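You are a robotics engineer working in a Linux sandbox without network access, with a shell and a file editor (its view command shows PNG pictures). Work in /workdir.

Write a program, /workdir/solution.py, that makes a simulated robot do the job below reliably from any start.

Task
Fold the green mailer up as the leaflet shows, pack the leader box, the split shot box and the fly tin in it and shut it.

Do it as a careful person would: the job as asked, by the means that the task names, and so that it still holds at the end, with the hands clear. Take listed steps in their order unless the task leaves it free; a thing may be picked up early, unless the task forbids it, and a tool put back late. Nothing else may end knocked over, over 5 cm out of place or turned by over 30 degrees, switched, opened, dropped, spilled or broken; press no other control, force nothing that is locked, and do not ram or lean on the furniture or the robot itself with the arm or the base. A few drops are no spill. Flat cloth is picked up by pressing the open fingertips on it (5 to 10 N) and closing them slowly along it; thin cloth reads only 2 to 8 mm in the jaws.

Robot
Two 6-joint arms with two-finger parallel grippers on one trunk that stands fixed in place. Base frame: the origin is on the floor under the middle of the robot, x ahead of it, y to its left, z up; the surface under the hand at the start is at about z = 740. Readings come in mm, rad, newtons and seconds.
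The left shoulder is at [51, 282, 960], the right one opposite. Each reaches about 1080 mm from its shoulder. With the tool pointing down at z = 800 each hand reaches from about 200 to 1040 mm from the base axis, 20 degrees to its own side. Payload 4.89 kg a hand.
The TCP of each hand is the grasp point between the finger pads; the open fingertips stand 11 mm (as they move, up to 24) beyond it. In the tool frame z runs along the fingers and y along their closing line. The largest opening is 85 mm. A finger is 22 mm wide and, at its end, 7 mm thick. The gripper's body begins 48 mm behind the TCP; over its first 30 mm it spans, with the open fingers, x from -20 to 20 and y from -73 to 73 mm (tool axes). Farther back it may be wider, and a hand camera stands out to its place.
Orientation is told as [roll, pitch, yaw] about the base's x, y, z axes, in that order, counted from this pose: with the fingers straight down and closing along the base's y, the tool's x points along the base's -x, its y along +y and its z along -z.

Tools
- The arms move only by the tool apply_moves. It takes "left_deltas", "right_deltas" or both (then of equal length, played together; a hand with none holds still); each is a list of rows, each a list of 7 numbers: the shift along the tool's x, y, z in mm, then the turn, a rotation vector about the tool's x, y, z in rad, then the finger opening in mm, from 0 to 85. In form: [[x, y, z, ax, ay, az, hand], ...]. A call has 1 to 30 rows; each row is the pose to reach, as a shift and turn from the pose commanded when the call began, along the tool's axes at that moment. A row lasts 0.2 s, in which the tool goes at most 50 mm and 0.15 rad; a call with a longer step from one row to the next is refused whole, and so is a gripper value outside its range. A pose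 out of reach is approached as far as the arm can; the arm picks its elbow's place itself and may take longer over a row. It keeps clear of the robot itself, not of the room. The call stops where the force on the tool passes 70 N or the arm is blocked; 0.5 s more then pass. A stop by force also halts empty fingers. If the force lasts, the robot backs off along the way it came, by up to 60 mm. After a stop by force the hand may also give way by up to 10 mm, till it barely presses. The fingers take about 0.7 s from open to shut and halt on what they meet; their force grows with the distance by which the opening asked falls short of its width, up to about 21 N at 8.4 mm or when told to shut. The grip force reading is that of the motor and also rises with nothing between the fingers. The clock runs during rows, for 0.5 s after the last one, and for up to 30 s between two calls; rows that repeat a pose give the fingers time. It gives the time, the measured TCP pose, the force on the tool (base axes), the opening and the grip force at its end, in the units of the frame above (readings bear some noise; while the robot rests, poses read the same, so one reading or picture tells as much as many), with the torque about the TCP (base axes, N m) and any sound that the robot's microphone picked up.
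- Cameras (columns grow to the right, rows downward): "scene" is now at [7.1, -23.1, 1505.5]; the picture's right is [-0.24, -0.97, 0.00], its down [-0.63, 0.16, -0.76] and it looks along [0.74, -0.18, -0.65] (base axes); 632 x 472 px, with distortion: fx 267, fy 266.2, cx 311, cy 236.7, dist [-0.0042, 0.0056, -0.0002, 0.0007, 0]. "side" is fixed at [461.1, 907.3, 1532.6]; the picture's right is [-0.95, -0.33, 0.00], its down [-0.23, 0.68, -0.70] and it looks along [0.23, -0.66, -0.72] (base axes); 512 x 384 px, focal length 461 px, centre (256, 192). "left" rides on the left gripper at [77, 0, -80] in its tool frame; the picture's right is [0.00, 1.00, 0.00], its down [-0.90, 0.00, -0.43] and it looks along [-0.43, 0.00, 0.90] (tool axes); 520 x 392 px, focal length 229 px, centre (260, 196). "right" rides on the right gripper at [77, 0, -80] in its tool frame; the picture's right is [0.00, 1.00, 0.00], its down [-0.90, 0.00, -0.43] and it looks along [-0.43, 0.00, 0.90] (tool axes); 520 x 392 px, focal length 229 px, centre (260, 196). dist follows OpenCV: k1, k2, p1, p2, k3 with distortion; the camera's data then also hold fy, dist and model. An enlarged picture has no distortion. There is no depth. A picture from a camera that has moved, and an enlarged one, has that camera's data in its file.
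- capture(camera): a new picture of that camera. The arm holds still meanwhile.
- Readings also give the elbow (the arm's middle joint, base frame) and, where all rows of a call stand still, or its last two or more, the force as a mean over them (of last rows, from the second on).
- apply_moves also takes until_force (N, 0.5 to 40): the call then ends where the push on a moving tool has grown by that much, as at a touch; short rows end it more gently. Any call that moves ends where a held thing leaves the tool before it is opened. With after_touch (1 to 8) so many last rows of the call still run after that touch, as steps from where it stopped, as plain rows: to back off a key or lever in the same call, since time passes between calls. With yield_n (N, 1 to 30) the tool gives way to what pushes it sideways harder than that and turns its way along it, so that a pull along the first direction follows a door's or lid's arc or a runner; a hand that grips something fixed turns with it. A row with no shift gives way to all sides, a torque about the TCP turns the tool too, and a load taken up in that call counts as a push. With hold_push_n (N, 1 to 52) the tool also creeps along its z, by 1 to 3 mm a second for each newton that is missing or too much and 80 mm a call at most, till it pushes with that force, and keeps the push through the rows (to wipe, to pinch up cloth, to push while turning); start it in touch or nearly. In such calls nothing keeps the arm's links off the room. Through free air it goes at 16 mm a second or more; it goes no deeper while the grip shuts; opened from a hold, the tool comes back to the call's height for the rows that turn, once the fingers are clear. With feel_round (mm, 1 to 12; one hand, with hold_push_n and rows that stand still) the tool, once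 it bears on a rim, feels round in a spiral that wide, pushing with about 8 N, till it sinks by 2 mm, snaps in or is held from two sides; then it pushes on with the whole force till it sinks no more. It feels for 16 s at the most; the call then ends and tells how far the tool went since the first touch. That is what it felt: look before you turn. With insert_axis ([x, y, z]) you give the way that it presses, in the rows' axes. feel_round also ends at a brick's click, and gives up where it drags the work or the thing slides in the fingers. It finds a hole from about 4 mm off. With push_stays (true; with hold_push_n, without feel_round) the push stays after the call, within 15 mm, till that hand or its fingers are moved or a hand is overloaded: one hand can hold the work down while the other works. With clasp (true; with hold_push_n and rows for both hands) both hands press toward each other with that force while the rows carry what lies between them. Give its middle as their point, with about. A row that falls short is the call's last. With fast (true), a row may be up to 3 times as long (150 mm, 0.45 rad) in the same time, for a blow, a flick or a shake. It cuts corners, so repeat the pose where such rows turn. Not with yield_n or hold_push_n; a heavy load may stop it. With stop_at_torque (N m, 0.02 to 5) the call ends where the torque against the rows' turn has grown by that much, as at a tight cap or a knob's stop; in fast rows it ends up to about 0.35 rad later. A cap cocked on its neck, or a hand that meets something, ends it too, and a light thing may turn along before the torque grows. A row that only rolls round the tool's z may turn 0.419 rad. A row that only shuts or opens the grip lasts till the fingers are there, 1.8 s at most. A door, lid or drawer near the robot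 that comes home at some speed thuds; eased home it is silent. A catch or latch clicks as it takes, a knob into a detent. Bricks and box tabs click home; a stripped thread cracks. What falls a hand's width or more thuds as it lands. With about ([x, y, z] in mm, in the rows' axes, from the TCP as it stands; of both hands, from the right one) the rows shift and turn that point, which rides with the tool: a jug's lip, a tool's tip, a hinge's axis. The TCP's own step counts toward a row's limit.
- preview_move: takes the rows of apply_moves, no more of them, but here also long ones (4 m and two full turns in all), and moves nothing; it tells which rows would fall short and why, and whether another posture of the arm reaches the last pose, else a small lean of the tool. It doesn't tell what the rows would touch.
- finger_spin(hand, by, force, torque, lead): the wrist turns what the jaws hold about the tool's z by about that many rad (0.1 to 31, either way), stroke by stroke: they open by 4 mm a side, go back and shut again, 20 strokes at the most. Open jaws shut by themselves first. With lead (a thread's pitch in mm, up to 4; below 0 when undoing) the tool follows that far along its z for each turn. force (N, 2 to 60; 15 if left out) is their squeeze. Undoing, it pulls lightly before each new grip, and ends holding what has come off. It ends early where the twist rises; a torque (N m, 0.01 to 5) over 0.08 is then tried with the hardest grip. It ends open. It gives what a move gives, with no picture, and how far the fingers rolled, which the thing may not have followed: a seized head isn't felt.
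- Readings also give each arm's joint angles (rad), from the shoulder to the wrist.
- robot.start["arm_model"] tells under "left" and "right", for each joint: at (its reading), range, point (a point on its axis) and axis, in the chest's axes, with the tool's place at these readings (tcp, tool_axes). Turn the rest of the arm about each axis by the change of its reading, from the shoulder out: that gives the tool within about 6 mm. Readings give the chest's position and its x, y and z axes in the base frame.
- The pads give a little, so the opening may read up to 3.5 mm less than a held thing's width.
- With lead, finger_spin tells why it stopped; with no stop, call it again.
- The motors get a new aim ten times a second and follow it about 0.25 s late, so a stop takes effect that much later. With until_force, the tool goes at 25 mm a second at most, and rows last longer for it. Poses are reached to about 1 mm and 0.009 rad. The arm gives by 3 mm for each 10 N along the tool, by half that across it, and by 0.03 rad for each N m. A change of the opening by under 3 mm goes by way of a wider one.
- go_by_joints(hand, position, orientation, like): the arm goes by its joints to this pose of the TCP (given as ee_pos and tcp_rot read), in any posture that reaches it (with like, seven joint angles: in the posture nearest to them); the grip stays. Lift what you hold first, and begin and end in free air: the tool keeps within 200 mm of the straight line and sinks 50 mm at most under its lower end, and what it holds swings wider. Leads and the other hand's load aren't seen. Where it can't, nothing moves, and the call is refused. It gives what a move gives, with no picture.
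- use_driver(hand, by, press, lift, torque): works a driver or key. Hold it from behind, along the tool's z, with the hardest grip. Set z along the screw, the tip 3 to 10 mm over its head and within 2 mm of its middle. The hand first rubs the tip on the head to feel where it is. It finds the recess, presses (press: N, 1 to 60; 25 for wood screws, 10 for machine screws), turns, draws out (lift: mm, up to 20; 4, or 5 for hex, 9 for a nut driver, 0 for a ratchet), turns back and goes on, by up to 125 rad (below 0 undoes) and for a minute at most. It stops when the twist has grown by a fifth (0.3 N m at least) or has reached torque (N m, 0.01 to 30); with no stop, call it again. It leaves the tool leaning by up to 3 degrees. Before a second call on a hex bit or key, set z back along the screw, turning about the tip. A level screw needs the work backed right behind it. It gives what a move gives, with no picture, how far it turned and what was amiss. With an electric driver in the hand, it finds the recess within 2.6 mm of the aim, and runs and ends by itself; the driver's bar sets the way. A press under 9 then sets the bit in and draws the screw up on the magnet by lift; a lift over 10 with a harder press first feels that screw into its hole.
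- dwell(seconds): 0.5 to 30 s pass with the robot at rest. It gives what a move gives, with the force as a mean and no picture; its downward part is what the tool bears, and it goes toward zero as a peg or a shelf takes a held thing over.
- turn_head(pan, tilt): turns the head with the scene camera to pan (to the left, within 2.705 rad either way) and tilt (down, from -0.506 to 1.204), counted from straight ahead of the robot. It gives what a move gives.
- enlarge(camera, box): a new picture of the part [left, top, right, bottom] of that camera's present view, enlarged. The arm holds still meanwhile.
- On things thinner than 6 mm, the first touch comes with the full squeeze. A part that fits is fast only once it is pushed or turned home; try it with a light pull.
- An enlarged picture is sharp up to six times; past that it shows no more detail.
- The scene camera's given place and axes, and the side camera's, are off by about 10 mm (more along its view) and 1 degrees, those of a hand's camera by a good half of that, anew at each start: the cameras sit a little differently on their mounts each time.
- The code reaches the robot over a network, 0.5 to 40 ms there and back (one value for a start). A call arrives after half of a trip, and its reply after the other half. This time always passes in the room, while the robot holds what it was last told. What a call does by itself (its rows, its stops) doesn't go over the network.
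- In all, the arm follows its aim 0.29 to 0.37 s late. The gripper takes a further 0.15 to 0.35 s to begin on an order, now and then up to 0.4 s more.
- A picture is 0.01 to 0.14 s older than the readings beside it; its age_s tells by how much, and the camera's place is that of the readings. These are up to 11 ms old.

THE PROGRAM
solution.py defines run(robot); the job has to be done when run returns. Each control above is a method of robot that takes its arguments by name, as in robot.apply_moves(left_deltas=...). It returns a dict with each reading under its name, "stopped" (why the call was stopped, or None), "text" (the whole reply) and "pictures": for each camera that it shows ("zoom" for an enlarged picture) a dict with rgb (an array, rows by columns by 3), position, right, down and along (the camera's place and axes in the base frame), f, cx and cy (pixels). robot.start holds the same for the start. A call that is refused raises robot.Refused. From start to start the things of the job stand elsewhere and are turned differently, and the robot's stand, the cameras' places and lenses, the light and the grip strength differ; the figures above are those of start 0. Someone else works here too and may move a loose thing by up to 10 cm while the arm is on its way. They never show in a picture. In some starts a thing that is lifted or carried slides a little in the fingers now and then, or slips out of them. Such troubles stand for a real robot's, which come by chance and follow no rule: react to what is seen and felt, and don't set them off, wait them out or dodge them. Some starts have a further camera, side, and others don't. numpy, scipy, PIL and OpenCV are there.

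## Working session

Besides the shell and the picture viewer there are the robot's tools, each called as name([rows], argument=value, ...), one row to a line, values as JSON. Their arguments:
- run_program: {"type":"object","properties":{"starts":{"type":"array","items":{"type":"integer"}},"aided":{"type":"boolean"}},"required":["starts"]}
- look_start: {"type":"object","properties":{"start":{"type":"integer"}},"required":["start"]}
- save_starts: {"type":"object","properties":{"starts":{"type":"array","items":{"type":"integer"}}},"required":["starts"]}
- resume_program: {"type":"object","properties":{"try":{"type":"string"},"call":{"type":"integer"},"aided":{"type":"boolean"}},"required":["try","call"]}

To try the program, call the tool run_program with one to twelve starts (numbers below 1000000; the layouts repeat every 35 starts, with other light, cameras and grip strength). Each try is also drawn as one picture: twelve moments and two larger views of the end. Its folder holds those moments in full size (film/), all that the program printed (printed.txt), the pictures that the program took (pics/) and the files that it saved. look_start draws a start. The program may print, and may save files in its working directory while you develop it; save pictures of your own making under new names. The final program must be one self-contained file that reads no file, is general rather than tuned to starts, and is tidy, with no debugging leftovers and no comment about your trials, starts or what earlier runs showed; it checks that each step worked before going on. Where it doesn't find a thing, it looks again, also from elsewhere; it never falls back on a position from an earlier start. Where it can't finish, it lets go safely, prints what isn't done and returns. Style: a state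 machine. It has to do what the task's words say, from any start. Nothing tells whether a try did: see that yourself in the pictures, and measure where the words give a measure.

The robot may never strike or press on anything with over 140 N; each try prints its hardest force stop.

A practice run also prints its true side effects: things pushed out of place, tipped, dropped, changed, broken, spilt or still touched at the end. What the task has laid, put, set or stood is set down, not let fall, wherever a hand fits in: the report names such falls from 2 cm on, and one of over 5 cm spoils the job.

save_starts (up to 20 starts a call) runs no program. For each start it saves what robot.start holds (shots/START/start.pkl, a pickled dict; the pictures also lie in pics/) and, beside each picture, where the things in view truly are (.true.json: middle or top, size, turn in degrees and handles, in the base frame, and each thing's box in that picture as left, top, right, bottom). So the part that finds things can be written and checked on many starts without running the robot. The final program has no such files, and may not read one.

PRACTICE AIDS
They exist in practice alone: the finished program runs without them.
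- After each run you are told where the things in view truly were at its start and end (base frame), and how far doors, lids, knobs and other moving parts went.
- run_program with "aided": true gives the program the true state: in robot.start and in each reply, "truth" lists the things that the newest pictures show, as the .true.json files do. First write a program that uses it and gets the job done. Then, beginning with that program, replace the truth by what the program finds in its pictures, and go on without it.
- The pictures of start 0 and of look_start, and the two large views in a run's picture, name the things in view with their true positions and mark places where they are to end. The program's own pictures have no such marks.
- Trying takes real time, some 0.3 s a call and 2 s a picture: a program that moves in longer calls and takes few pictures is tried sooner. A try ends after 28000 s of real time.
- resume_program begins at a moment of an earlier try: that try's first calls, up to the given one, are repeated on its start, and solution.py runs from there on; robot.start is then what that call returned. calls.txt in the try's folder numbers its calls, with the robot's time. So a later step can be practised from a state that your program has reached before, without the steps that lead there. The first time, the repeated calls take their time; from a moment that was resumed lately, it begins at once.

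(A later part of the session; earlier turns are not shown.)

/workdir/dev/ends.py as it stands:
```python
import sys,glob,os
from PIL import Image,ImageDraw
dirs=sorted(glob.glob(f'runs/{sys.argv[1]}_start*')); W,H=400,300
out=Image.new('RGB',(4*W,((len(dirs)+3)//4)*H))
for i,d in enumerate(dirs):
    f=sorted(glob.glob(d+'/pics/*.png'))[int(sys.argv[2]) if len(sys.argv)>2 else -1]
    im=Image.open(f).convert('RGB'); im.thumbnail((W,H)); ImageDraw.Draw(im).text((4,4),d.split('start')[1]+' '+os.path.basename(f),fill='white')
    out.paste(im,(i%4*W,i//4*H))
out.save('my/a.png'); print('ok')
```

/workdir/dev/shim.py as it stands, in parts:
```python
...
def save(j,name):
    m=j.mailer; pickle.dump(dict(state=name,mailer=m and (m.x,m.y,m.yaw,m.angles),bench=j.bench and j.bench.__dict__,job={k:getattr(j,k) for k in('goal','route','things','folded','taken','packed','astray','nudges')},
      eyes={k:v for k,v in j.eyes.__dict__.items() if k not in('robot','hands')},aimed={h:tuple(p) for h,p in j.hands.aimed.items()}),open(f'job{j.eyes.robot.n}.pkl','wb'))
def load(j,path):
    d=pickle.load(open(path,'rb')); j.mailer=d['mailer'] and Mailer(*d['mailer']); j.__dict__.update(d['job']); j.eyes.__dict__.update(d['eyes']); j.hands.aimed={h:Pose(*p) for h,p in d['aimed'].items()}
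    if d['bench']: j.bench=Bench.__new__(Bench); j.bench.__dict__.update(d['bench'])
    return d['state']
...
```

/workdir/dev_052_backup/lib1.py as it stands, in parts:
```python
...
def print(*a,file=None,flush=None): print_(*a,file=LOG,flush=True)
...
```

run_program(starts=[31011,31014,31017,31020,31023,31026,31029,31032,31035,31038,31041,31044])

```text
start 31011: the program ran to its end; ended at 967 s after 420 calls; force stops 0; side effects: none; picture: runs/063_start31011/film.png
truly, at the start (base frame, mm): green mailer middle [739.0, -25.0, 741.0], turned -82.0 degrees; leader box middle [696.0, -384.0, 748.0], turned 115.0 degrees; green mailer inside top [743.0, -24.0, 743.0], turned -82.0 degrees; split shot box middle [944.0, -184.0, 748.0], turned 8.0 degrees; fly tin middle [740.0, 278.0, 749.0], turned -171.0 degrees; green mailer left inner wall middle [710.0, 172.0, 741.0], turned to -0.0 degrees (shut 90.0, open 0.0); green mailer left wall top middle [715.0, 138.0, 741.0], turned to -0.0 degrees (shut 90.0, open 0.0); green mailer left outer wall middle [720.0, 104.0, 741.0], turned to -0.0 degrees (shut 90.0, open 0.0); green mailer left front ear middle [641.0, 80.0, 741.0], turned to -0.0 degrees (shut 90.0, open 0.0); green mailer left back ear middle [802.0, 103.0, 741.0], turned to 0.0 degrees (shut 90.0, open 0.0); green mailer right inner wall middle [768.0, -221.0, 741.0], turned to -0.0 degrees (shut 90.0, open 0.0); green mailer left lid wing middle [885.0, 108.0, 741.0], turned to 0.0 degrees (shut 90.0, open 0.0); green mailer right wall top middle [763.0, -188.0, 741.0], turned to -0.0 degrees (shut 90.0, open 0.0); green mailer right front ear middle [675.0, -153.0, 741.0], turned to -0.0 degrees (shut 90.0,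 open 0.0); green mailer right outer wall middle [758.0, -153.0, 741.0], turned to -0.0 degrees (shut 90.0, open 0.0); green mailer front wall middle [657.0, -37.0, 741.0], turned to 0.0 degrees (shut 90.0, open 0.0)
truly, at the end (base frame, mm): green mailer middle [698.0, 6.0, 741.0], turned -88.0 degrees; leader box middle [703.0, -42.0, 751.0], turned -178.0 degrees; green mailer inside top [702.0, 6.0, 743.0], turned -88.0 degrees; split shot box middle [688.0, 7.0, 751.0], turned 2.0 degrees; fly tin middle [717.0, 56.0, 752.0], turned 159.0 degrees
truly, parts that move: green mailer left inner wall turns from 90 (shut) to 0 (open) degrees: -0 at the start, -0.1 to 109.2 on the way, 87.6 at the end; green mailer left wall top turns from 90 (shut) to 0 (open) degrees: -0 at the start, -3.1 to 95.1 on the way, 91.7 at the end; green mailer left outer wall turns from 90 (shut) to 0 (open) degrees: -0 at the start, -0.1 to 90.7 on the way, 89.6 at the end; green mailer left front ear turns from 90 (shut) to 0 (open) degrees: -0 at the start, -24.7 to 153.9 on the way, 89.4 at the end; green mailer left back ear turns from 90 (shut) to 0 (open) degrees: 0 at the start, -11.1 to 150 on the way, 89.4 at the end; green mailer right inner wall turns from 90 (shut) to 0 (open) degrees: -0 at the start, -0.2 to 109.3 on the way, 87.5 at the end; green mailer left lid wing turns from 90 (shut) to 0 (open) degrees: 0 at the start, -1.5 to 156.3 on the way, 92.3 at the end; green mailer right wall top turns from 90 (shut) to 0 (open) degrees: -0 at the start, -2.4 to 97.6 on the way, 91.8 at the end
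The mailer is folded, packed and shut.

start 31014: the program ran to its end; ended at 967 s after 429 calls; force stops 0; side effects: none; picture: runs/063_start31014/film.png
truly, at the start (base frame, mm): green mailer middle [675.0, 159.0, 741.0], turned -160.0 degrees; leader box middle [682.0, -210.0, 748.0], turned 10.0 degrees; green mailer inside top [676.0, 156.0, 743.0], turned -160.0 degrees; split shot box middle [580.0, -143.0, 748.0], turned -114.0 degrees; fly tin middle [709.0, 431.0, 749.0], turned 128.0 degrees; green mailer left front ear middle [758.0, 276.0, 741.0], turned to -0.0 degrees (shut 90.0, open 0.0); green mailer right lid wing middle [627.0, -32.0, 741.0], turned to 0.0 degrees (shut 90.0, open 0.0); green mailer front wall middle [647.0, 237.0, 741.0], turned to 0.0 degrees (shut 90.0, open 0.0); green mailer right back ear middle [592.0, 43.0, 741.0], turned to 0.0 degrees (shut 90.0, open 0.0); green mailer right inner wall middle [488.0, 92.0, 741.0], turned to -0.0 degrees (shut 90.0, open 0.0); green mailer tuck flap middle [756.0, -69.0, 741.0], turned to -0.0 degrees (shut 90.0, open 0.0); green mailer lid middle [730.0, 4.0, 741.0], turned to -0.0 degrees (shut 90.0, open 0.0); green mailer right wall top middle [520.0, 104.0, 741.0], turned to -0.0 degrees (shut 90.0, open 0.0); green mailer right front ear middle [537.0, 197.0, 741.0], turned to -0.0 degrees (shut 90.0, open 0.0); green mailer left outer wall middle [797.0, 203.0, 741.0], turned to -0.0 degrees (shut 90.0, open 0.0); green mailer right outer wall middle [552.0, 116.0, 741.0], turned to -0.0 degrees (shut 90.0, open 0.0)
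truly, at the end (base frame, mm): green mailer middle [654.0, 27.0, 741.0], turned -93.0 degrees; leader box middle [656.0, -21.0, 751.0], turned -3.0 degrees; green mailer inside top [658.0, 27.0, 743.0], turned -93.0 degrees; split shot box middle [646.0, 28.0, 751.0], turned 177.0 degrees; fly tin middle [678.0, 77.0, 752.0], turned 107.0 degrees
truly, parts that move: green mailer left front ear turns from 90 (shut) to 0 (open) degrees: -0 at the start, -26.3 to 152.8 on the way, 89.4 at the end; green mailer right lid wing turns from 90 (shut) to 0 (open) degrees: 0 at the start, 0 to 163.5 on the way, 96.2 at the end; green mailer front wall turns from 90 (shut) to 0 (open) degrees: 0 at the start, 0 to 145.9 on the way, 89.2 at the end; green mailer right back ear turns from 90 (shut) to 0 (open) degrees: 0 at the start, -23.4 to 148.7 on the way, 89.5 at the end; green mailer right inner wall turns from 90 (shut) to 0 (open) degrees: -0 at the start, -0.2 to 105.7 on the way, 86.4 at the end; green mailer tuck flap turns from 90 (shut) to 0 (open) degrees: -0 at the start, -0.6 to 112.2 on the way, 88.4 at the end; green mailer lid turns from 90 (shut) to 0 (open) degrees: -0 at the start, -3.2 to 91.4 on the way, 91.2 at the end; green mailer right wall top turns from 90 (shut) to 0 (open) degrees: -0 at the start, -2.1 to 98.6 on the way, 93 at the end
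The mailer is folded, packed and shut.

start 31017: the program ran to its end; ended at 1009 s after 426 calls; force stops 0; side effects: none; picture: runs/063_start31017/film.png
truly, at the start (base frame, mm): green mailer middle [819.0, -82.0, 741.0], turned 146.0 degrees; leader box middle [708.0, -434.0, 748.0], turned -52.0 degrees; green mailer inside top [817.0, -86.0, 743.0], turned 146.0 degrees; split shot box middle [891.0, -367.0, 748.0], turned 75.0 degrees; fly tin middle [674.0, 174.0, 749.0], turned 63.0 degrees; green mailer right inner wall middle [655.0, 30.0, 741.0], turned to -0.0 degrees (shut 90.0, open 0.0); green mailer tuck flap middle [683.0, -282.0, 741.0], turned to -0.0 degrees (shut 90.0, open 0.0); green mailer right wall top middle [683.0, 11.0, 741.0], turned to -0.0 degrees (shut 90.0, open 0.0); green mailer right outer wall middle [712.0, -9.0, 741.0], turned to -0.0 degrees (shut 90.0, open 0.0); green mailer right back ear middle [676.0, -83.0, 741.0], turned to 0.0 degrees (shut 90.0, open 0.0); green mailer right front ear middle [768.0, 51.0, 741.0], turned to -0.0 degrees (shut 90.0, open 0.0); green mailer lid middle [727.0, -218.0, 741.0], turned to -0.0 degrees (shut 90.0, open 0.0); green mailer right lid wing middle [636.0, -156.0, 741.0], turned to 0.0 degrees (shut 90.0, open 0.0); green mailer left lid wing middle [818.0, -280.0, 741.0], turned to 0.0 degrees (shut 90.0, open 0.0); green mailer back wall middle [773.0, -151.0, 741.0], turned to -0.0 degrees (shut 90.0, open 0.0)
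truly, at the end (base frame, mm): green mailer middle [701.0, 1.0, 741.0], turned -91.0 degrees; leader box middle [705.0, -47.0, 751.0], turned -1.0 degrees; green mailer inside top [705.0, 1.0, 743.0], turned -91.0 degrees; split shot box middle [694.0, 2.0, 751.0], turned 178.0 degrees; fly tin middle [720.0, 51.0, 752.0], turned 44.0 degrees
truly, parts that move: green mailer right inner wall turns from 90 (shut) to 0 (open) degrees: -0 at the start, -0.2 to 110.2 on the way, 87.2 at the end; green mailer tuck flap turns from 90 (shut) to 0 (open) degrees: -0 at the start, -0.5 to 115.4 on the way, 88.3 at the end; green mailer right wall top turns from 90 (shut) to 0 (open) degrees: -0 at the start, -3.3 to 98.3 on the way, 92.2 at the end; green mailer right outer wall turns from 90 (shut) to 0 (open) degrees: -0 at the start, -0.1 to 90.4 on the way, 89.6 at the end; green mailer right back ear turns from 90 (shut) to 0 (open) degrees: 0 at the start, -24.9 to 149.6 on the way, 89.5 at the end; green mailer right front ear turns from 90 (shut) to 0 (open) degrees: -0 at the start, -26.6 to 152.9 on the way, 89.5 at the end; green mailer lid turns from 90 (shut) to 0 (open) degrees: -0 at the start, -2.5 to 91.4 on the way, 91.3 at the end; green mailer right lid wing turns from 90 (shut) to 0 (open) degrees: 0 at the start, 0 to 158.7 on the way, 93.9 at the end
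The mailer is folded, packed and shut.

start 31020: the program ran to its end; ended at 926 s after 408 calls; force stops 0; side effects: none; picture: runs/063_start31020/film.png
truly, at the start (base frame, mm): green mailer middle [653.0, -237.0, 741.0], turned -43.0 degrees; leader box middle [485.0, -360.0, 748.0], turned 27.0 degrees; green mailer inside top [656.0, -234.0, 743.0], turned -43.0 degrees; split shot box middle [600.0, -468.0, 748.0], turned 31.0 degrees; fly tin middle [537.0, 67.0, 749.0], turned 178.0 degrees; green mailer left back ear middle [621.0, -97.0, 741.0], turned to 0.0 degrees (shut 90.0, open 0.0); green mailer left inner wall middle [506.0, -102.0, 741.0], turned to -0.0 degrees (shut 90.0, open 0.0); green mailer left lid wing middle [683.0, -41.0, 741.0], turned to 0.0 degrees (shut 90.0, open 0.0); green mailer left wall top middle [531.0, -125.0, 741.0], turned to -0.0 degrees (shut 90.0, open 0.0); green mailer left outer wall middle [557.0, -149.0, 741.0], turned to -0.0 degrees (shut 90.0, open 0.0); green mailer front wall middle [597.0, -298.0, 741.0], turned to 0.0 degrees (shut 90.0, open 0.0); green mailer right front ear middle [684.0, -376.0, 741.0], turned to -0.0 degrees (shut 90.0, open 0.0); green mailer left front ear middle [511.0, -217.0, 741.0], turned to -0.0 degrees (shut 90.0, open 0.0); green mailer back wall middle [709.0, -175.0, 741.0], turned to -0.0 degrees (shut 90.0, open 0.0); green mailer lid middle [764.0, -115.0, 741.0], turned to -0.0 degrees (shut 90.0, open 0.0); green mailer tuck flap middle [817.0, -58.0, 741.0], turned to -0.0 degrees (shut 90.0, open 0.0)
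truly, at the end (base frame, mm): green mailer middle [583.0, 3.0, 741.0], turned -90.0 degrees; leader box middle [588.0, -45.0, 751.0], turned 1.0 degrees; green mailer inside top [587.0, 3.0, 743.0], turned -90.0 degrees; split shot box middle [573.0, 2.0, 751.0], turned 0.0 degrees; fly tin middle [603.0, 52.0, 752.0], turned 171.0 degrees; green mailer left wall top middle [582.0, 98.0, 804.0], turned to 91.9 degrees (shut 90.0, open 0.0); green mailer right wall top middle [583.0, -93.0, 804.0], turned to 92.1 degrees (shut 90.0, open 0.0)
truly, parts that move: green mailer left back ear turns from 90 (shut) to 0 (open) degrees: 0 at the start, -11.1 to 152.4 on the way, 89.5 at the end; green mailer left inner wall turns from 90 (shut) to 0 (open) degrees: -0 at the start, -0.2 to 109.3 on the way, 87.4 at the end; green mailer left lid wing turns from 90 (shut) to 0 (open) degrees: 0 at the start, -1.5 to 158.1 on the way, 91.6 at the end; green mailer left wall top turns from 90 (shut) to 0 (open) degrees: -0 at the start, -3.1 to 93.8 on the way, 91.9 at the end; green mailer left outer wall turns from 90 (shut) to 0 (open) degrees: -0 at the start, -0 to 91.3 on the way, 89.6 at the end; green mailer front wall turns from 90 (shut) to 0 (open) degrees: 0 at the start, 0 to 144.8 on the way, 89.2 at the end; green mailer right front ear turns from 90 (shut) to 0 (open) degrees: -0 at the start, -23.2 to 152.5 on the way, 89.5 at the end; green mailer left front ear turns from 90 (shut) to 0 (open) degrees: -0 at the start, -23.2 to 156.2 on the way, 89.4 at the end
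The mailer is folded, packed and shut.

start 31023: the program ran to its end; ended at 956 s after 422 calls; force stops 0; side effects: none; picture: runs/063_start31023/film.png
truly, at the start (base frame, mm): green mailer middle [684.0, -109.0, 741.0], turned -145.0 degrees; leader box middle [544.0, -482.0, 748.0], turned -9.0 degrees; green mailer inside top [687.0, -113.0, 743.0], turned -145.0 degrees; split shot box middle [786.0, -547.0, 748.0], turned 166.0 degrees; fly tin middle [535.0, 153.0, 749.0], turned -132.0 degrees; green mailer left front ear middle [733.0, 25.0, 741.0], turned to -0.0 degrees (shut 90.0, open 0.0); green mailer front wall middle [637.0, -42.0, 741.0], turned to 0.0 degrees (shut 90.0, open 0.0); green mailer right inner wall middle [522.0, -224.0, 741.0], turned to -0.0 degrees (shut 90.0, open 0.0); green mailer left outer wall middle [791.0, -34.0, 741.0], turned to -0.0 degrees (shut 90.0, open 0.0); green mailer right wall top middle [550.0, -204.0, 741.0], turned to -0.0 degrees (shut 90.0, open 0.0); green mailer left wall top middle [819.0, -14.0, 741.0], turned to -0.0 degrees (shut 90.0, open 0.0); green mailer right back ear middle [636.0, -244.0, 741.0], turned to 0.0 degrees (shut 90.0, open 0.0); green mailer right front ear middle [541.0, -111.0, 741.0], turned to -0.0 degrees (shut 90.0, open 0.0); green mailer left inner wall middle [847.0, 5.0, 741.0], turned to -0.0 degrees (shut 90.0, open 0.0); green mailer right outer wall middle [578.0, -184.0, 741.0], turned to -0.0 degrees (shut 90.0, open 0.0); green mailer right lid wing middle [689.0, -307.0, 741.0], turned to 0.0 degrees (shut 90.0, open 0.0)
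truly, at the end (base frame, mm): green mailer middle [599.0, -65.0, 741.0], turned -87.0 degrees; leader box middle [605.0, -113.0, 751.0], turned 4.0 degrees; green mailer inside top [603.0, -64.0, 743.0], turned -87.0 degrees; fly tin middle [616.0, -12.0, 752.0], turned -140.0 degrees; green mailer right wall top middle [604.0, -160.0, 804.0], turned to 93.7 degrees (shut 90.0, open 0.0); green mailer right front ear middle [575.0, -161.0, 772.0], turned to 89.4 degrees (shut 90.0, open 0.0); green mailer right outer wall middle [604.0, -163.0, 773.0], turned to 89.6 degrees (shut 90.0, open 0.0); green mailer right lid wing middle [605.0, -149.0, 779.0], turned to 95.0 degrees (shut 90.0, open 0.0); green mailer right inner wall middle [604.0, -156.0, 773.0], turned to 85.7 degrees (shut 90.0, open 0.0)
truly, parts that move: green mailer left front ear turns from 90 (shut) to 0 (open) degrees: -0 at the start, -27.6 to 150.9 on the way, 89.4 at the end; green mailer front wall turns from 90 (shut) to 0 (open) degrees: 0 at the start, 0 to 146.3 on the way, 89.3 at the end; green mailer right inner wall turns from 90 (shut) to 0 (open) degrees: -0 at the start, -0.2 to 108.4 on the way, 85.7 at the end; green mailer left outer wall turns from 90 (shut) to 0 (open) degrees: -0 at the start, -0.1 to 90.4 on the way, 89.6 at the end; green mailer right wall top turns from 90 (shut) to 0 (open) degrees: -0 at the start, -3.2 to 97.5 on the way, 93.7 at the end; green mailer left wall top turns from 90 (shut) to 0 (open) degrees: -0 at the start, -3.2 to 95.4 on the way, 91.1 at the end; green mailer right back ear turns from 90 (shut) to 0 (open) degrees: 0 at the start, -22.8 to 148.5 on the way, 89.5 at the end; green mailer right front ear turns from 90 (shut) to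 0 (open) degrees: -0 at the start, -27.6 to 151.8 on the way, 89.4 at the end
Could not move a thing out of the way: the fly tin is not in the fingers.
The mailer is folded, packed and shut.

start 31026: the program ran to its end; ended at 938 s after 406 calls; force stops 0; side effects: none; picture: runs/063_start31026/film.png
truly, at the start (base frame, mm): green mailer middle [701.0, -79.0, 741.0], turned -95.0 degrees; leader box middle [863.0, -352.0, 748.0], turned 107.0 degrees; green mailer inside top [705.0, -79.0, 743.0], turned -95.0 degrees; split shot box middle [573.0, -371.0, 748.0], turned -164.0 degrees; fly tin middle [615.0, 174.0, 749.0], turned -50.0 degrees; green mailer left front ear middle [631.0, 46.0, 741.0], turned to -0.0 degrees (shut 90.0, open 0.0); green mailer left inner wall middle [720.0, 119.0, 741.0], turned to -0.0 degrees (shut 90.0, open 0.0); green mailer left wall top middle [716.0, 85.0, 741.0], turned to -0.0 degrees (shut 90.0, open 0.0); green mailer right inner wall middle [682.0, -277.0, 741.0], turned to -0.0 degrees (shut 90.0, open 0.0); green mailer left outer wall middle [713.0, 51.0, 741.0], turned to -0.0 degrees (shut 90.0, open 0.0); green mailer right wall top middle [685.0, -243.0, 741.0], turned to -0.0 degrees (shut 90.0, open 0.0); green mailer right outer wall middle [688.0, -208.0, 741.0], turned to -0.0 degrees (shut 90.0, open 0.0); green mailer right front ear middle [608.0, -188.0, 741.0], turned to -0.0 degrees (shut 90.0, open 0.0); green mailer front wall middle [618.0, -71.0, 741.0], turned to 0.0 degrees (shut 90.0, open 0.0); green mailer right back ear middle [771.0, -203.0, 741.0], turned to 0.0 degrees (shut 90.0, open 0.0); green mailer left back ear middle [793.0, 31.0, 741.0],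 turned to 0.0 degrees (shut 90.0, open 0.0)
truly, at the end (base frame, mm): green mailer middle [649.0, 5.0, 741.0], turned -89.0 degrees; leader box middle [653.0, -43.0, 751.0], turned -179.0 degrees; green mailer inside top [653.0, 5.0, 743.0], turned -89.0 degrees; split shot box middle [641.0, 5.0, 751.0], turned -179.0 degrees; fly tin middle [667.0, 56.0, 752.0], turned -68.0 degrees
truly, parts that move: green mailer left front ear turns from 90 (shut) to 0 (open) degrees: -0 at the start, -25.6 to 154.8 on the way, 89.4 at the end; green mailer left inner wall turns from 90 (shut) to 0 (open) degrees: -0 at the start, -0.1 to 109.2 on the way, 88.1 at the end; green mailer left wall top turns from 90 (shut) to 0 (open) degrees: -0 at the start, -2.8 to 93.3 on the way, 91.2 at the end; green mailer right inner wall turns from 90 (shut) to 0 (open) degrees: -0 at the start, -0.2 to 110.3 on the way, 88.2 at the end; green mailer left outer wall turns from 90 (shut) to 0 (open) degrees: -0 at the start, -0.1 to 91.3 on the way, 89.6 at the end; green mailer right wall top turns from 90 (shut) to 0 (open) degrees: -0 at the start, -2.6 to 95.2 on the way, 91.1 at the end; green mailer right outer wall turns from 90 (shut) to 0 (open) degrees: -0 at the start, -0.1 to 90.9 on the way, 89.6 at the end; green mailer right front ear turns from 90 (shut) to 0 (open) degrees: -0 at the start, -25.6 to 155 on the way, 89.6 at the end
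The mailer is folded, packed and shut.

start 31029: the program ran to its end; ended at 1017 s after 442 calls; force stops 0; side effects: none; picture: runs/063_start31029/film.png
truly, at the start (base frame, mm): green mailer middle [777.0, -72.0, 741.0], turned -58.0 degrees; leader box middle [756.0, -331.0, 748.0], turned 151.0 degrees; green mailer inside top [780.0, -70.0, 743.0], turned -58.0 degrees; split shot box middle [655.0, -242.0, 748.0], turned -103.0 degrees; fly tin middle [861.0, 244.0, 749.0], turned -161.0 degrees; green mailer right front ear middle [771.0, -215.0, 741.0], turned to -0.0 degrees (shut 90.0, open 0.0); green mailer left inner wall middle [670.0, 96.0, 741.0], turned to -0.0 degrees (shut 90.0, open 0.0); green mailer right wall top middle [866.0, -211.0, 741.0], turned to -0.0 degrees (shut 90.0, open 0.0); green mailer front wall middle [707.0, -117.0, 741.0], turned to 0.0 degrees (shut 90.0, open 0.0); green mailer right inner wall middle [884.0, -240.0, 741.0], turned to -0.0 degrees (shut 90.0, open 0.0); green mailer right outer wall middle [847.0, -182.0, 741.0], turned to -0.0 degrees (shut 90.0, open 0.0); green mailer left wall top middle [688.0, 67.0, 741.0], turned to -0.0 degrees (shut 90.0, open 0.0); green mailer left outer wall middle [707.0, 37.0, 741.0], turned to -0.0 degrees (shut 90.0, open 0.0); green mailer left front ear middle [645.0, -17.0, 741.0], turned to -0.0 degrees (shut 90.0, open 0.0); green mailer right back ear middle [909.0, -128.0, 741.0], turned to 0.0 degrees (shut 90.0, open 0.0); green mailer left back ear middle [783.0, 71.0, 741.0], turned to 0.0 degrees (shut 90.0, open 0.0)
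truly, at the end (base frame, mm): green mailer middle [693.0, 3.0, 741.0], turned -87.0 degrees; leader box middle [699.0, -45.0, 751.0], turned -176.0 degrees; green mailer inside top [697.0, 3.0, 743.0], turned -87.0 degrees; split shot box middle [683.0, 1.0, 751.0], turned -177.0 degrees; fly tin middle [709.0, 53.0, 752.0], turned -178.0 degrees
truly, parts that move: green mailer right front ear turns from 90 (shut) to 0 (open) degrees: -0 at the start, -25.1 to 152 on the way, 89.4 at the end; green mailer left inner wall turns from 90 (shut) to 0 (open) degrees: -0 at the start, -0.1 to 106.2 on the way, 88.4 at the end; green mailer right wall top turns from 90 (shut) to 0 (open) degrees: -0 at the start, -2.9 to 94.5 on the way, 91.6 at the end; green mailer front wall turns from 90 (shut) to 0 (open) degrees: 0 at the start, 0 to 145.5 on the way, 89.3 at the end; green mailer right inner wall turns from 90 (shut) to 0 (open) degrees: -0 at the start, -0.1 to 108.2 on the way, 87.7 at the end; green mailer right outer wall turns from 90 (shut) to 0 (open) degrees: -0 at the start, -0.1 to 90.6 on the way, 89.6 at the end; green mailer left wall top turns from 90 (shut) to 0 (open) degrees: -0 at the start, -3 to 93.1 on the way, 90.9 at the end; green mailer left outer wall turns from 90 (shut) to 0 (open) degrees: -0 at the start, -0 to 91.2 on the way, 89.6 at the end
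Could not pack the split shot box: the split shot box is not in the fingers.
The mailer is folded, packed and shut.

start 31032: the program ran to its end; ended at 942 s after 404 calls; force stops 0; side effects: none; picture: runs/063_start31032/film.png
truly, at the start (base frame, mm): green mailer middle [826.0, -21.0, 741.0], turned 58.0 degrees; leader box middle [650.0, -374.0, 748.0], turned 104.0 degrees; green mailer inside top [823.0, -19.0, 743.0], turned 58.0 degrees; split shot box middle [848.0, -363.0, 748.0], turned -115.0 degrees; fly tin middle [874.0, 404.0, 749.0], turned 45.0 degrees; green mailer tuck flap middle [621.0, 107.0, 741.0], turned to -0.0 degrees (shut 90.0, open 0.0); green mailer left inner wall middle [722.0, -190.0, 741.0], turned to -0.0 degrees (shut 90.0, open 0.0); green mailer lid middle [687.0, 66.0, 741.0], turned to -0.0 degrees (shut 90.0, open 0.0); green mailer left wall top middle [740.0, -161.0, 741.0], turned to -0.0 degrees (shut 90.0, open 0.0); green mailer left lid wing middle [629.0, -28.0, 741.0], turned to 0.0 degrees (shut 90.0, open 0.0); green mailer left outer wall middle [758.0, -132.0, 741.0], turned to -0.0 degrees (shut 90.0, open 0.0); green mailer right lid wing middle [745.0, 159.0, 741.0], turned to 0.0 degrees (shut 90.0, open 0.0); green mailer left front ear middle [834.0, -164.0, 741.0], turned to -0.0 degrees (shut 90.0, open 0.0); green mailer back wall middle [756.0, 23.0, 741.0], turned to -0.0 degrees (shut 90.0, open 0.0); green mailer left back ear middle [695.0, -78.0, 741.0], turned to 0.0 degrees (shut 90.0, open 0.0); green mailer right back ear middle [819.0, 122.0, 741.0], turned to 0.0 degrees (shut 90.0, open 0.0)
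truly, at the end (base frame, mm): green mailer middle [698.0, 23.0, 741.0], turned -87.0 degrees; leader box middle [705.0, -26.0, 751.0], turned -177.0 degrees; green mailer inside top [702.0, 23.0, 743.0], turned -87.0 degrees; split shot box middle [690.0, 22.0, 751.0], turned 4.0 degrees; fly tin middle [705.0, 75.0, 752.0], turned 30.0 degrees
truly, parts that move: green mailer tuck flap turns from 90 (shut) to 0 (open) degrees: -0 at the start, -1 to 115.4 on the way, 88.4 at the end; green mailer left inner wall turns from 90 (shut) to 0 (open) degrees: -0 at the start, -0.1 to 109.4 on the way, 89.4 at the end; green mailer lid turns from 90 (shut) to 0 (open) degrees: -0 at the start, -3.4 to 91.4 on the way, 91.2 at the end; green mailer left wall top turns from 90 (shut) to 0 (open) degrees: -0 at the start, -3.3 to 92.6 on the way, 90 at the end; green mailer left lid wing turns from 90 (shut) to 0 (open) degrees: 0 at the start, -1.5 to 160 on the way, 94.1 at the end; green mailer left outer wall turns from 90 (shut) to 0 (open) degrees: -0 at the start, -0.1 to 91.5 on the way, 89.6 at the end; green mailer right lid wing turns from 90 (shut) to 0 (open) degrees: 0 at the start, 0 to 154.9 on the way, 90.8 at the end; green mailer left front ear turns from 90 (shut) to 0 (open) degrees: -0 at the start, -25.7 to 155 on the way, 89.5 at the end
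The mailer is folded, packed and shut.

start 31035: the program ran to its end; ended at 1004 s after 435 calls; force stops 0; side effects: none; picture: runs/063_start31035/film.png
truly, at the start (base frame, mm): green mailer middle [737.0, 76.0, 741.0], turned -151.0 degrees; leader box middle [691.0, -220.0, 748.0], turned 150.0 degrees; green mailer inside top [739.0, 73.0, 743.0], turned -151.0 degrees; split shot box middle [783.0, -254.0, 748.0], turned -81.0 degrees; fly tin middle [677.0, 246.0, 749.0], turned -169.0 degrees; green mailer right front ear middle [594.0, 90.0, 741.0], turned to -0.0 degrees (shut 90.0, open 0.0); green mailer right lid wing middle [721.0, -121.0, 741.0], turned to 0.0 degrees (shut 90.0, open 0.0); green mailer front wall middle [696.0, 148.0, 741.0], turned to 0.0 degrees (shut 90.0, open 0.0); green mailer right outer wall middle [623.0, 12.0, 741.0], turned to -0.0 degrees (shut 90.0, open 0.0); green mailer right wall top middle [593.0, -5.0, 741.0], turned to -0.0 degrees (shut 90.0, open 0.0); green mailer right back ear middle [674.0, -53.0, 741.0], turned to 0.0 degrees (shut 90.0, open 0.0); green mailer right inner wall middle [563.0, -21.0, 741.0], turned to -0.0 degrees (shut 90.0, open 0.0); green mailer tuck flap middle [855.0, -135.0, 741.0], turned to -0.0 degrees (shut 90.0, open 0.0); green mailer lid middle [817.0, -67.0, 741.0], turned to -0.0 degrees (shut 90.0, open 0.0); green mailer left front ear middle [799.0, 205.0, 741.0], turned to -0.0 degrees (shut 90.0, open 0.0); green mailer back wall middle [777.0, 4.0, 741.0], turned to -0.0 degrees (shut 90.0, open 0.0)
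truly, at the end (base frame, mm): green mailer middle [648.0, 28.0, 741.0], turned -90.0 degrees; leader box middle [653.0, -21.0, 751.0], turned -179.0 degrees; green mailer inside top [652.0, 28.0, 743.0], turned -90.0 degrees; split shot box middle [638.0, 28.0, 751.0], turned 0.0 degrees; fly tin middle [665.0, 79.0, 752.0], turned 162.0 degrees; green mailer left wall top middle [647.0, 123.0, 804.0], turned to 90.8 degrees (shut 90.0, open 0.0)
truly, parts that move: green mailer right front ear turns from 90 (shut) to 0 (open) degrees: -0 at the start, -25.1 to 151.4 on the way, 89.4 at the end; green mailer right lid wing turns from 90 (shut) to 0 (open) degrees: 0 at the start, 0 to 161.2 on the way, 95.6 at the end; green mailer front wall turns from 90 (shut) to 0 (open) degrees: 0 at the start, -0.1 to 145.5 on the way, 89.2 at the end; green mailer right outer wall turns from 90 (shut) to 0 (open) degrees: -0 at the start, -0.1 to 90.4 on the way, 89.6 at the end; green mailer right wall top turns from 90 (shut) to 0 (open) degrees: -0 at the start, -3.3 to 94.7 on the way, 92.1 at the end; green mailer right back ear turns from 90 (shut) to 0 (open) degrees: 0 at the start, -22.3 to 147.7 on the way, 89.5 at the end; green mailer right inner wall turns from 90 (shut) to 0 (open) degrees: -0 at the start, -0.2 to 108.3 on the way, 87.2 at the end; green mailer tuck flap turns from 90 (shut) to 0 (open) degrees: -0 at the start, -0.3 to 112.8 on the way, 88.2 at the end
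The mailer is folded, packed and shut.

start 31038: the program ran to its end; ended at 925 s after 394 calls; force stops 0; side effects: none; picture: runs/063_start31038/film.png
truly, at the start (base frame, mm): green mailer middle [769.0, 71.0, 741.0], turned -170.0 degrees; leader box middle [676.0, -364.0, 748.0], turned -19.0 degrees; green mailer inside top [770.0, 67.0, 743.0], turned -170.0 degrees; split shot box middle [915.0, -307.0, 748.0], turned -163.0 degrees; fly tin middle [700.0, 383.0, 749.0], turned -41.0 degrees; green mailer right front ear middle [639.0, 131.0, 741.0], turned to -0.0 degrees (shut 90.0, open 0.0); green mailer right inner wall middle [573.0, 37.0, 741.0], turned to -0.0 degrees (shut 90.0, open 0.0); green mailer right wall top middle [607.0, 43.0, 741.0], turned to -0.0 degrees (shut 90.0, open 0.0); green mailer right outer wall middle [641.0, 49.0, 741.0], turned to -0.0 degrees (shut 90.0, open 0.0); green mailer right lid wing middle [689.0, -110.0, 741.0], turned to 0.0 degrees (shut 90.0, open 0.0); green mailer front wall middle [755.0, 153.0, 741.0], turned to 0.0 degrees (shut 90.0, open 0.0); green mailer tuck flap middle [811.0, -167.0, 741.0], turned to -0.0 degrees (shut 90.0, open 0.0); green mailer right back ear middle [668.0, -29.0, 741.0], turned to 0.0 degrees (shut 90.0, open 0.0); green mailer lid middle [798.0, -91.0, 741.0], turned to -0.0 degrees (shut 90.0, open 0.0); green mailer back wall middle [784.0, -11.0, 741.0], turned to -0.0 degrees (shut 90.0, open 0.0); green mailer left front ear middle [871.0, 172.0, 741.0], turned to -0.0 degrees (shut 90.0, open 0.0)
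truly, at the end (base frame, mm): green mailer middle [656.0, 26.0, 741.0], turned -91.0 degrees; leader box middle [657.0, -23.0, 751.0], turned -1.0 degrees; green mailer inside top [660.0, 26.0, 743.0], turned -91.0 degrees; split shot box middle [648.0, 27.0, 751.0], turned 179.0 degrees; fly tin middle [677.0, 76.0, 752.0], turned -63.0 degrees
truly, parts that move: green mailer right front ear turns from 90 (shut) to 0 (open) degrees: -0 at the start, -27.9 to 150.1 on the way, 89.4 at the end; green mailer right inner wall turns from 90 (shut) to 0 (open) degrees: -0 at the start, -0.1 to 109.2 on the way, 86.9 at the end; green mailer right wall top turns from 90 (shut) to 0 (open) degrees: -0 at the start, -2.4 to 98.2 on the way, 92.4 at the end; green mailer right outer wall turns from 90 (shut) to 0 (open) degrees: -0 at the start, -0.1 to 90.4 on the way, 89.6 at the end; green mailer right lid wing turns from 90 (shut) to 0 (open) degrees: 0 at the start, 0 to 158.9 on the way, 92.2 at the end; green mailer front wall turns from 90 (shut) to 0 (open) degrees: 0 at the start, 0 to 146.7 on the way, 89.2 at the end; green mailer tuck flap turns from 90 (shut) to 0 (open) degrees: -0 at the start, -0 to 115.6 on the way, 88.3 at the end; green mailer right back ear turns from 90 (shut) to 0 (open) degrees: 0 at the start, -24.2 to 151.6 on the way, 89.5 at the end
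The mailer is folded, packed and shut.

start 31041: the program ran to its end; ended at 939 s after 408 calls; force stops 0; side effects: none; picture: runs/063_start31041/film.png
truly, at the start (base frame, mm): green mailer middle [668.0, -8.0, 741.0], turned -121.0 degrees; leader box middle [682.0, -274.0, 748.0], turned -162.0 degrees; green mailer inside top [671.0, -10.0, 743.0], turned -121.0 degrees; split shot box middle [839.0, -326.0, 748.0], turned 90.0 degrees; fly tin middle [711.0, 365.0, 749.0], turned 36.0 degrees; green mailer right inner wall middle [566.0, -180.0, 741.0], turned to -0.0 degrees (shut 90.0, open 0.0); green mailer right wall top middle [584.0, -150.0, 741.0], turned to -0.0 degrees (shut 90.0, open 0.0); green mailer right outer wall middle [601.0, -120.0, 741.0], turned to -0.0 degrees (shut 90.0, open 0.0); green mailer right back ear middle [678.0, -151.0, 741.0], turned to 0.0 degrees (shut 90.0, open 0.0); green mailer left front ear middle [657.0, 134.0, 741.0], turned to -0.0 degrees (shut 90.0, open 0.0); green mailer right front ear middle [537.0, -68.0, 741.0], turned to -0.0 degrees (shut 90.0, open 0.0); green mailer right lid wing middle [753.0, -187.0, 741.0], turned to 0.0 degrees (shut 90.0, open 0.0); green mailer left wall top middle [751.0, 134.0, 741.0], turned to -0.0 degrees (shut 90.0, open 0.0); green mailer left inner wall middle [769.0, 163.0, 741.0], turned to -0.0 degrees (shut 90.0, open 0.0); green mailer left outer wall middle [734.0, 104.0, 741.0], turned to -0.0 degrees (shut 90.0, open 0.0); green mailer front wall middle [596.0, 34.0, 741.0], turned to 0.0 degrees (shut 90.0, open 0.0)
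truly, at the end (base frame, mm): green mailer middle [654.0, 26.0, 741.0], turned -92.0 degrees; leader box middle [657.0, -23.0, 751.0], turned 178.0 degrees; green mailer inside top [658.0, 26.0, 743.0], turned -92.0 degrees; split shot box middle [644.0, 25.0, 751.0], turned 175.0 degrees; fly tin middle [675.0, 75.0, 752.0], turned 13.0 degrees
truly, parts that move: green mailer right inner wall turns from 90 (shut) to 0 (open) degrees: -0 at the start, -0.2 to 110.1 on the way, 87.5 at the end; green mailer right wall top turns from 90 (shut) to 0 (open) degrees: -0 at the start, -3.2 to 98.3 on the way, 91.9 at the end; green mailer right outer wall turns from 90 (shut) to 0 (open) degrees: -0 at the start, -0.1 to 90.4 on the way, 89.6 at the end; green mailer right back ear turns from 90 (shut) to 0 (open) degrees: 0 at the start, -24.3 to 148.8 on the way, 89.5 at the end; green mailer left front ear turns from 90 (shut) to 0 (open) degrees: -0 at the start, -26.5 to 152.4 on the way, 89.4 at the end; green mailer right front ear turns from 90 (shut) to 0 (open) degrees: -0 at the start, -26.5 to 152.8 on the way, 89.5 at the end; green mailer right lid wing turns from 90 (shut) to 0 (open) degrees: 0 at the start, 0 to 161.5 on the way, 93.6 at the end; green mailer left wall top turns from 90 (shut) to 0 (open) degrees: -0 at the start, -2.4 to 97.1 on the way, 91.3 at the end
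The mailer is folded, packed and shut.

start 31044: the program ran to its end; ended at 967 s after 412 calls; force stops 0; side effects: none; picture: runs/063_start31044/film.png
truly, at the start (base frame, mm): green mailer middle [676.0, 68.0, 741.0], turned -67.0 degrees; leader box middle [643.0, -300.0, 748.0], turned -21.0 degrees; green mailer inside top [680.0, 70.0, 743.0], turned -67.0 degrees; split shot box middle [773.0, -311.0, 748.0], turned -122.0 degrees; fly tin middle [642.0, 392.0, 749.0], turned 78.0 degrees; green mailer left lid wing middle [783.0, 235.0, 741.0], turned to 0.0 degrees (shut 90.0, open 0.0); green mailer left back ear middle [704.0, 209.0, 741.0], turned to 0.0 degrees (shut 90.0, open 0.0); green mailer right front ear middle [648.0, -72.0, 741.0], turned to -0.0 degrees (shut 90.0, open 0.0); green mailer left inner wall middle [597.0, 251.0, 741.0], turned to -0.0 degrees (shut 90.0, open 0.0); green mailer left wall top middle [611.0, 220.0, 741.0], turned to -0.0 degrees (shut 90.0, open 0.0); green mailer right inner wall middle [755.0, -114.0, 741.0], turned to -0.0 degrees (shut 90.0, open 0.0); green mailer right wall top middle [742.0, -83.0, 741.0], turned to -0.0 degrees (shut 90.0, open 0.0); green mailer left outer wall middle [624.0, 188.0, 741.0], turned to -0.0 degrees (shut 90.0, open 0.0); green mailer right outer wall middle [728.0, -51.0, 741.0], turned to -0.0 degrees (shut 90.0, open 0.0); green mailer lid middle [827.0, 134.0, 741.0], turned to -0.0 degrees (shut 90.0, open 0.0); green mailer back wall middle [753.0, 101.0, 741.0], turned to -0.0 degrees (shut 90.0, open 0.0)
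truly, at the end (base frame, mm): green mailer middle [700.0, 28.0, 741.0], turned -90.0 degrees; leader box middle [703.0, -21.0, 751.0], turned 1.0 degrees; green mailer inside top [704.0, 28.0, 743.0], turned -90.0 degrees; split shot box middle [691.0, 29.0, 751.0], turned -179.0 degrees; fly tin middle [720.0, 78.0, 752.0], turned 60.0 degrees
truly, parts that move: green mailer left lid wing turns from 90 (shut) to 0 (open) degrees: 0 at the start, -1.5 to 159.4 on the way, 93.6 at the end; green mailer left back ear turns from 90 (shut) to 0 (open) degrees: 0 at the start, -10.9 to 149.1 on the way, 89.4 at the end; green mailer right front ear turns from 90 (shut) to 0 (open) degrees: -0 at the start, -23.9 to 153.2 on the way, 89.4 at the end; green mailer left inner wall turns from 90 (shut) to 0 (open) degrees: -0 at the start, -0.2 to 109.5 on the way, 90.8 at the end; green mailer left wall top turns from 90 (shut) to 0 (open) degrees: -0 at the start, -3.3 to 92.3 on the way, 88.5 at the end; green mailer right inner wall turns from 90 (shut) to 0 (open) degrees: -0 at the start, -0.2 to 110.9 on the way, 89.1 at the end; green mailer right wall top turns from 90 (shut) to 0 (open) degrees: -0 at the start, -3.3 to 94.2 on the way, 90.3 at the end; green mailer left outer wall turns from 90 (shut) to 0 (open) degrees: -0 at the start, -0.1 to 91.8 on the way, 89.6 at the end
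The mailer is folded, packed and shut.
```

```bash
cd /workdir && python3 dev/ends.py 063 && cat > dev/inside.py <<'E'
import sys, glob, json, numpy as np
from PIL import Image, ImageDraw
ims=[]
for d in sorted(glob.glob(f'/workdir/runs/{sys.argv[1]}*')):
    got=[]
    for j in sorted(glob.glob(d+'/pics/*_zoom.json')):
        c=json.load(open(j)); p=c['position']
        if 1075<p[2]<1105 and abs(p[1])<110 and c['along'][2]<-0.85 and c['along'][0]>0.35 and int(j.split('/')[-1][:3])>250: got.append(j)
    for j in (got if len(sys.argv)>2 else got[-1:]):
        im=Image.open(j[:-4]+'png').convert('RGB').resize((400,300)); ImageDraw.Draw(im).text((3,3),d[-5:]+' '+j.split('/')[-1][:3]); ims.append(im)
W=Image.new('RGB',(1600,300*((len(ims)+3)//4)))
for i,im in enumerate(ims): W.paste(im,(400*(i%4),300*(i//4)))
W.save('/workdir/my/inside.png'); print(len(ims))
E
python3 dev/inside.py 063
```

```text
ok
6
```

View /workdir/runs/063_start31023/film.png

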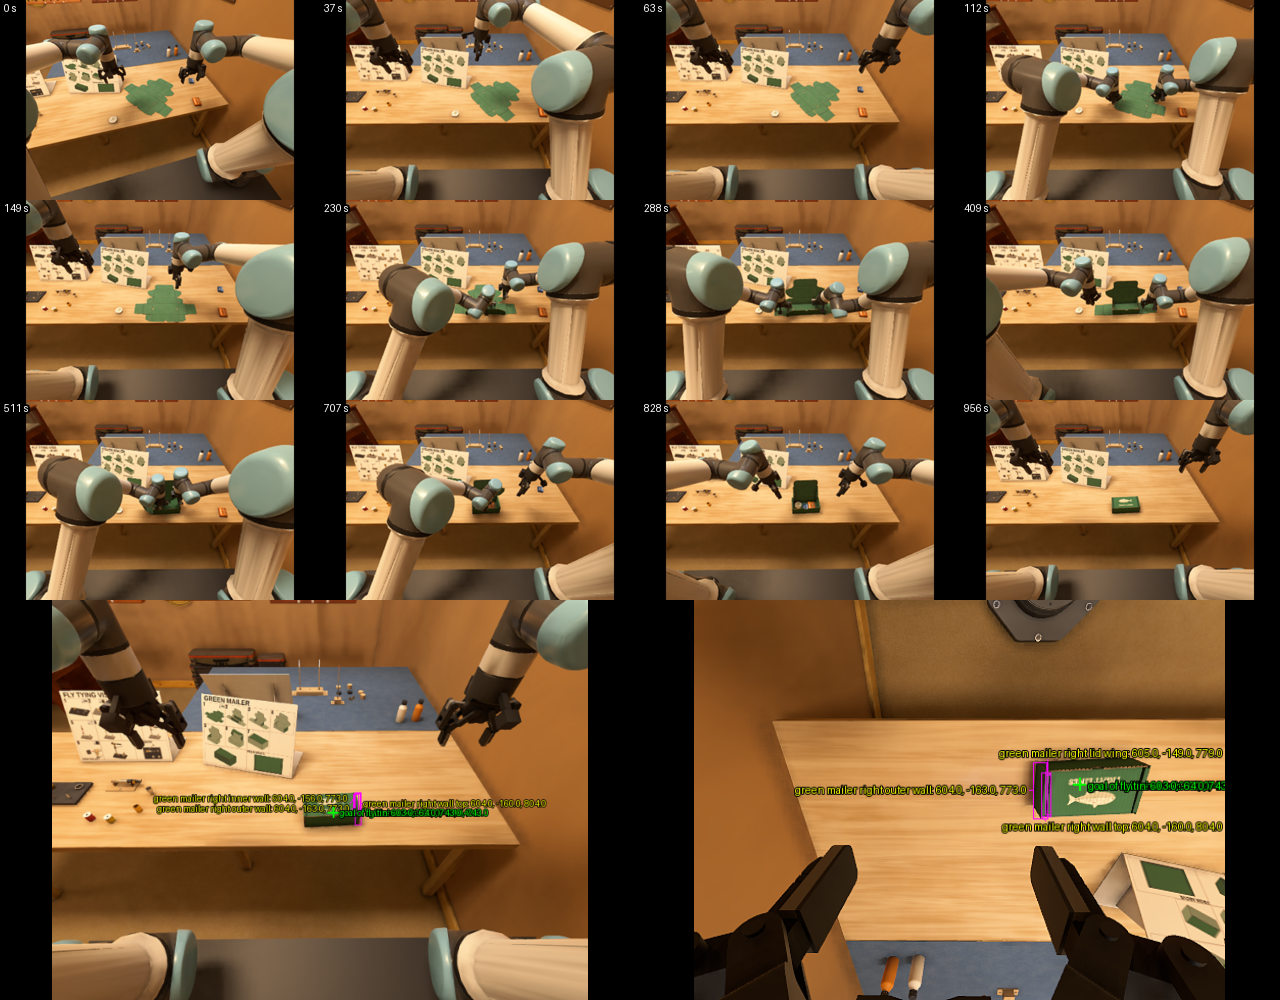

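```bash
cd /workdir && python3 - <<'E'
from PIL import Image
import glob
a=Image.open('my/a.png').convert('RGB').resize((1200,675))
f=Image.open(glob.glob('runs/063_start31023/film/10_*')[0]).convert('RGB')
w,h=f.size
c=f.crop((int(w*.42),int(h*.36),int(w*.62),int(h*.62))).resize((400,390),Image.LANCZOS)
W=Image.new('RGB',(1600,675)); W.paste(a,(0,0)); W.paste(c,(1200,0)); W.save('my/b063.png')
E
```

```text
(no output)
```

View /workdir/my/b063.png

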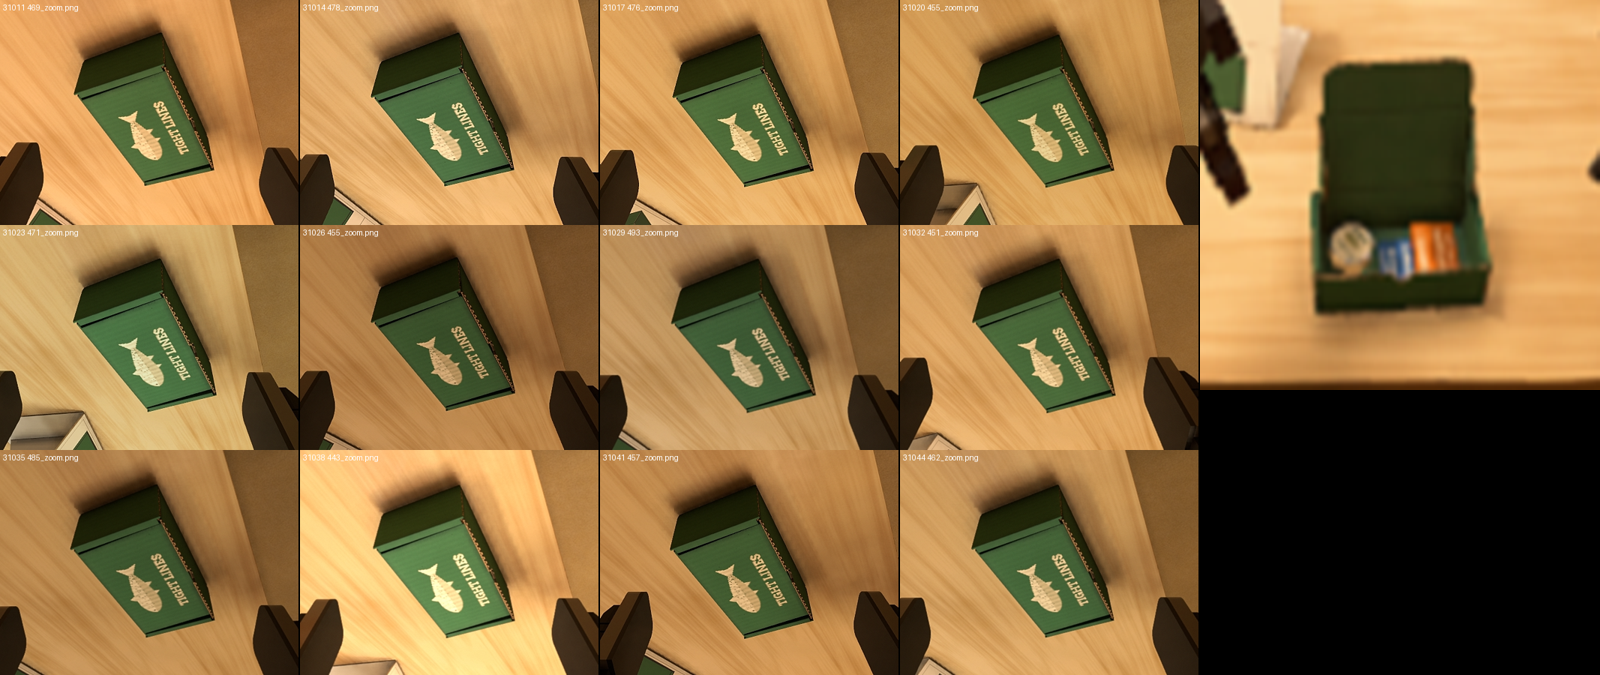

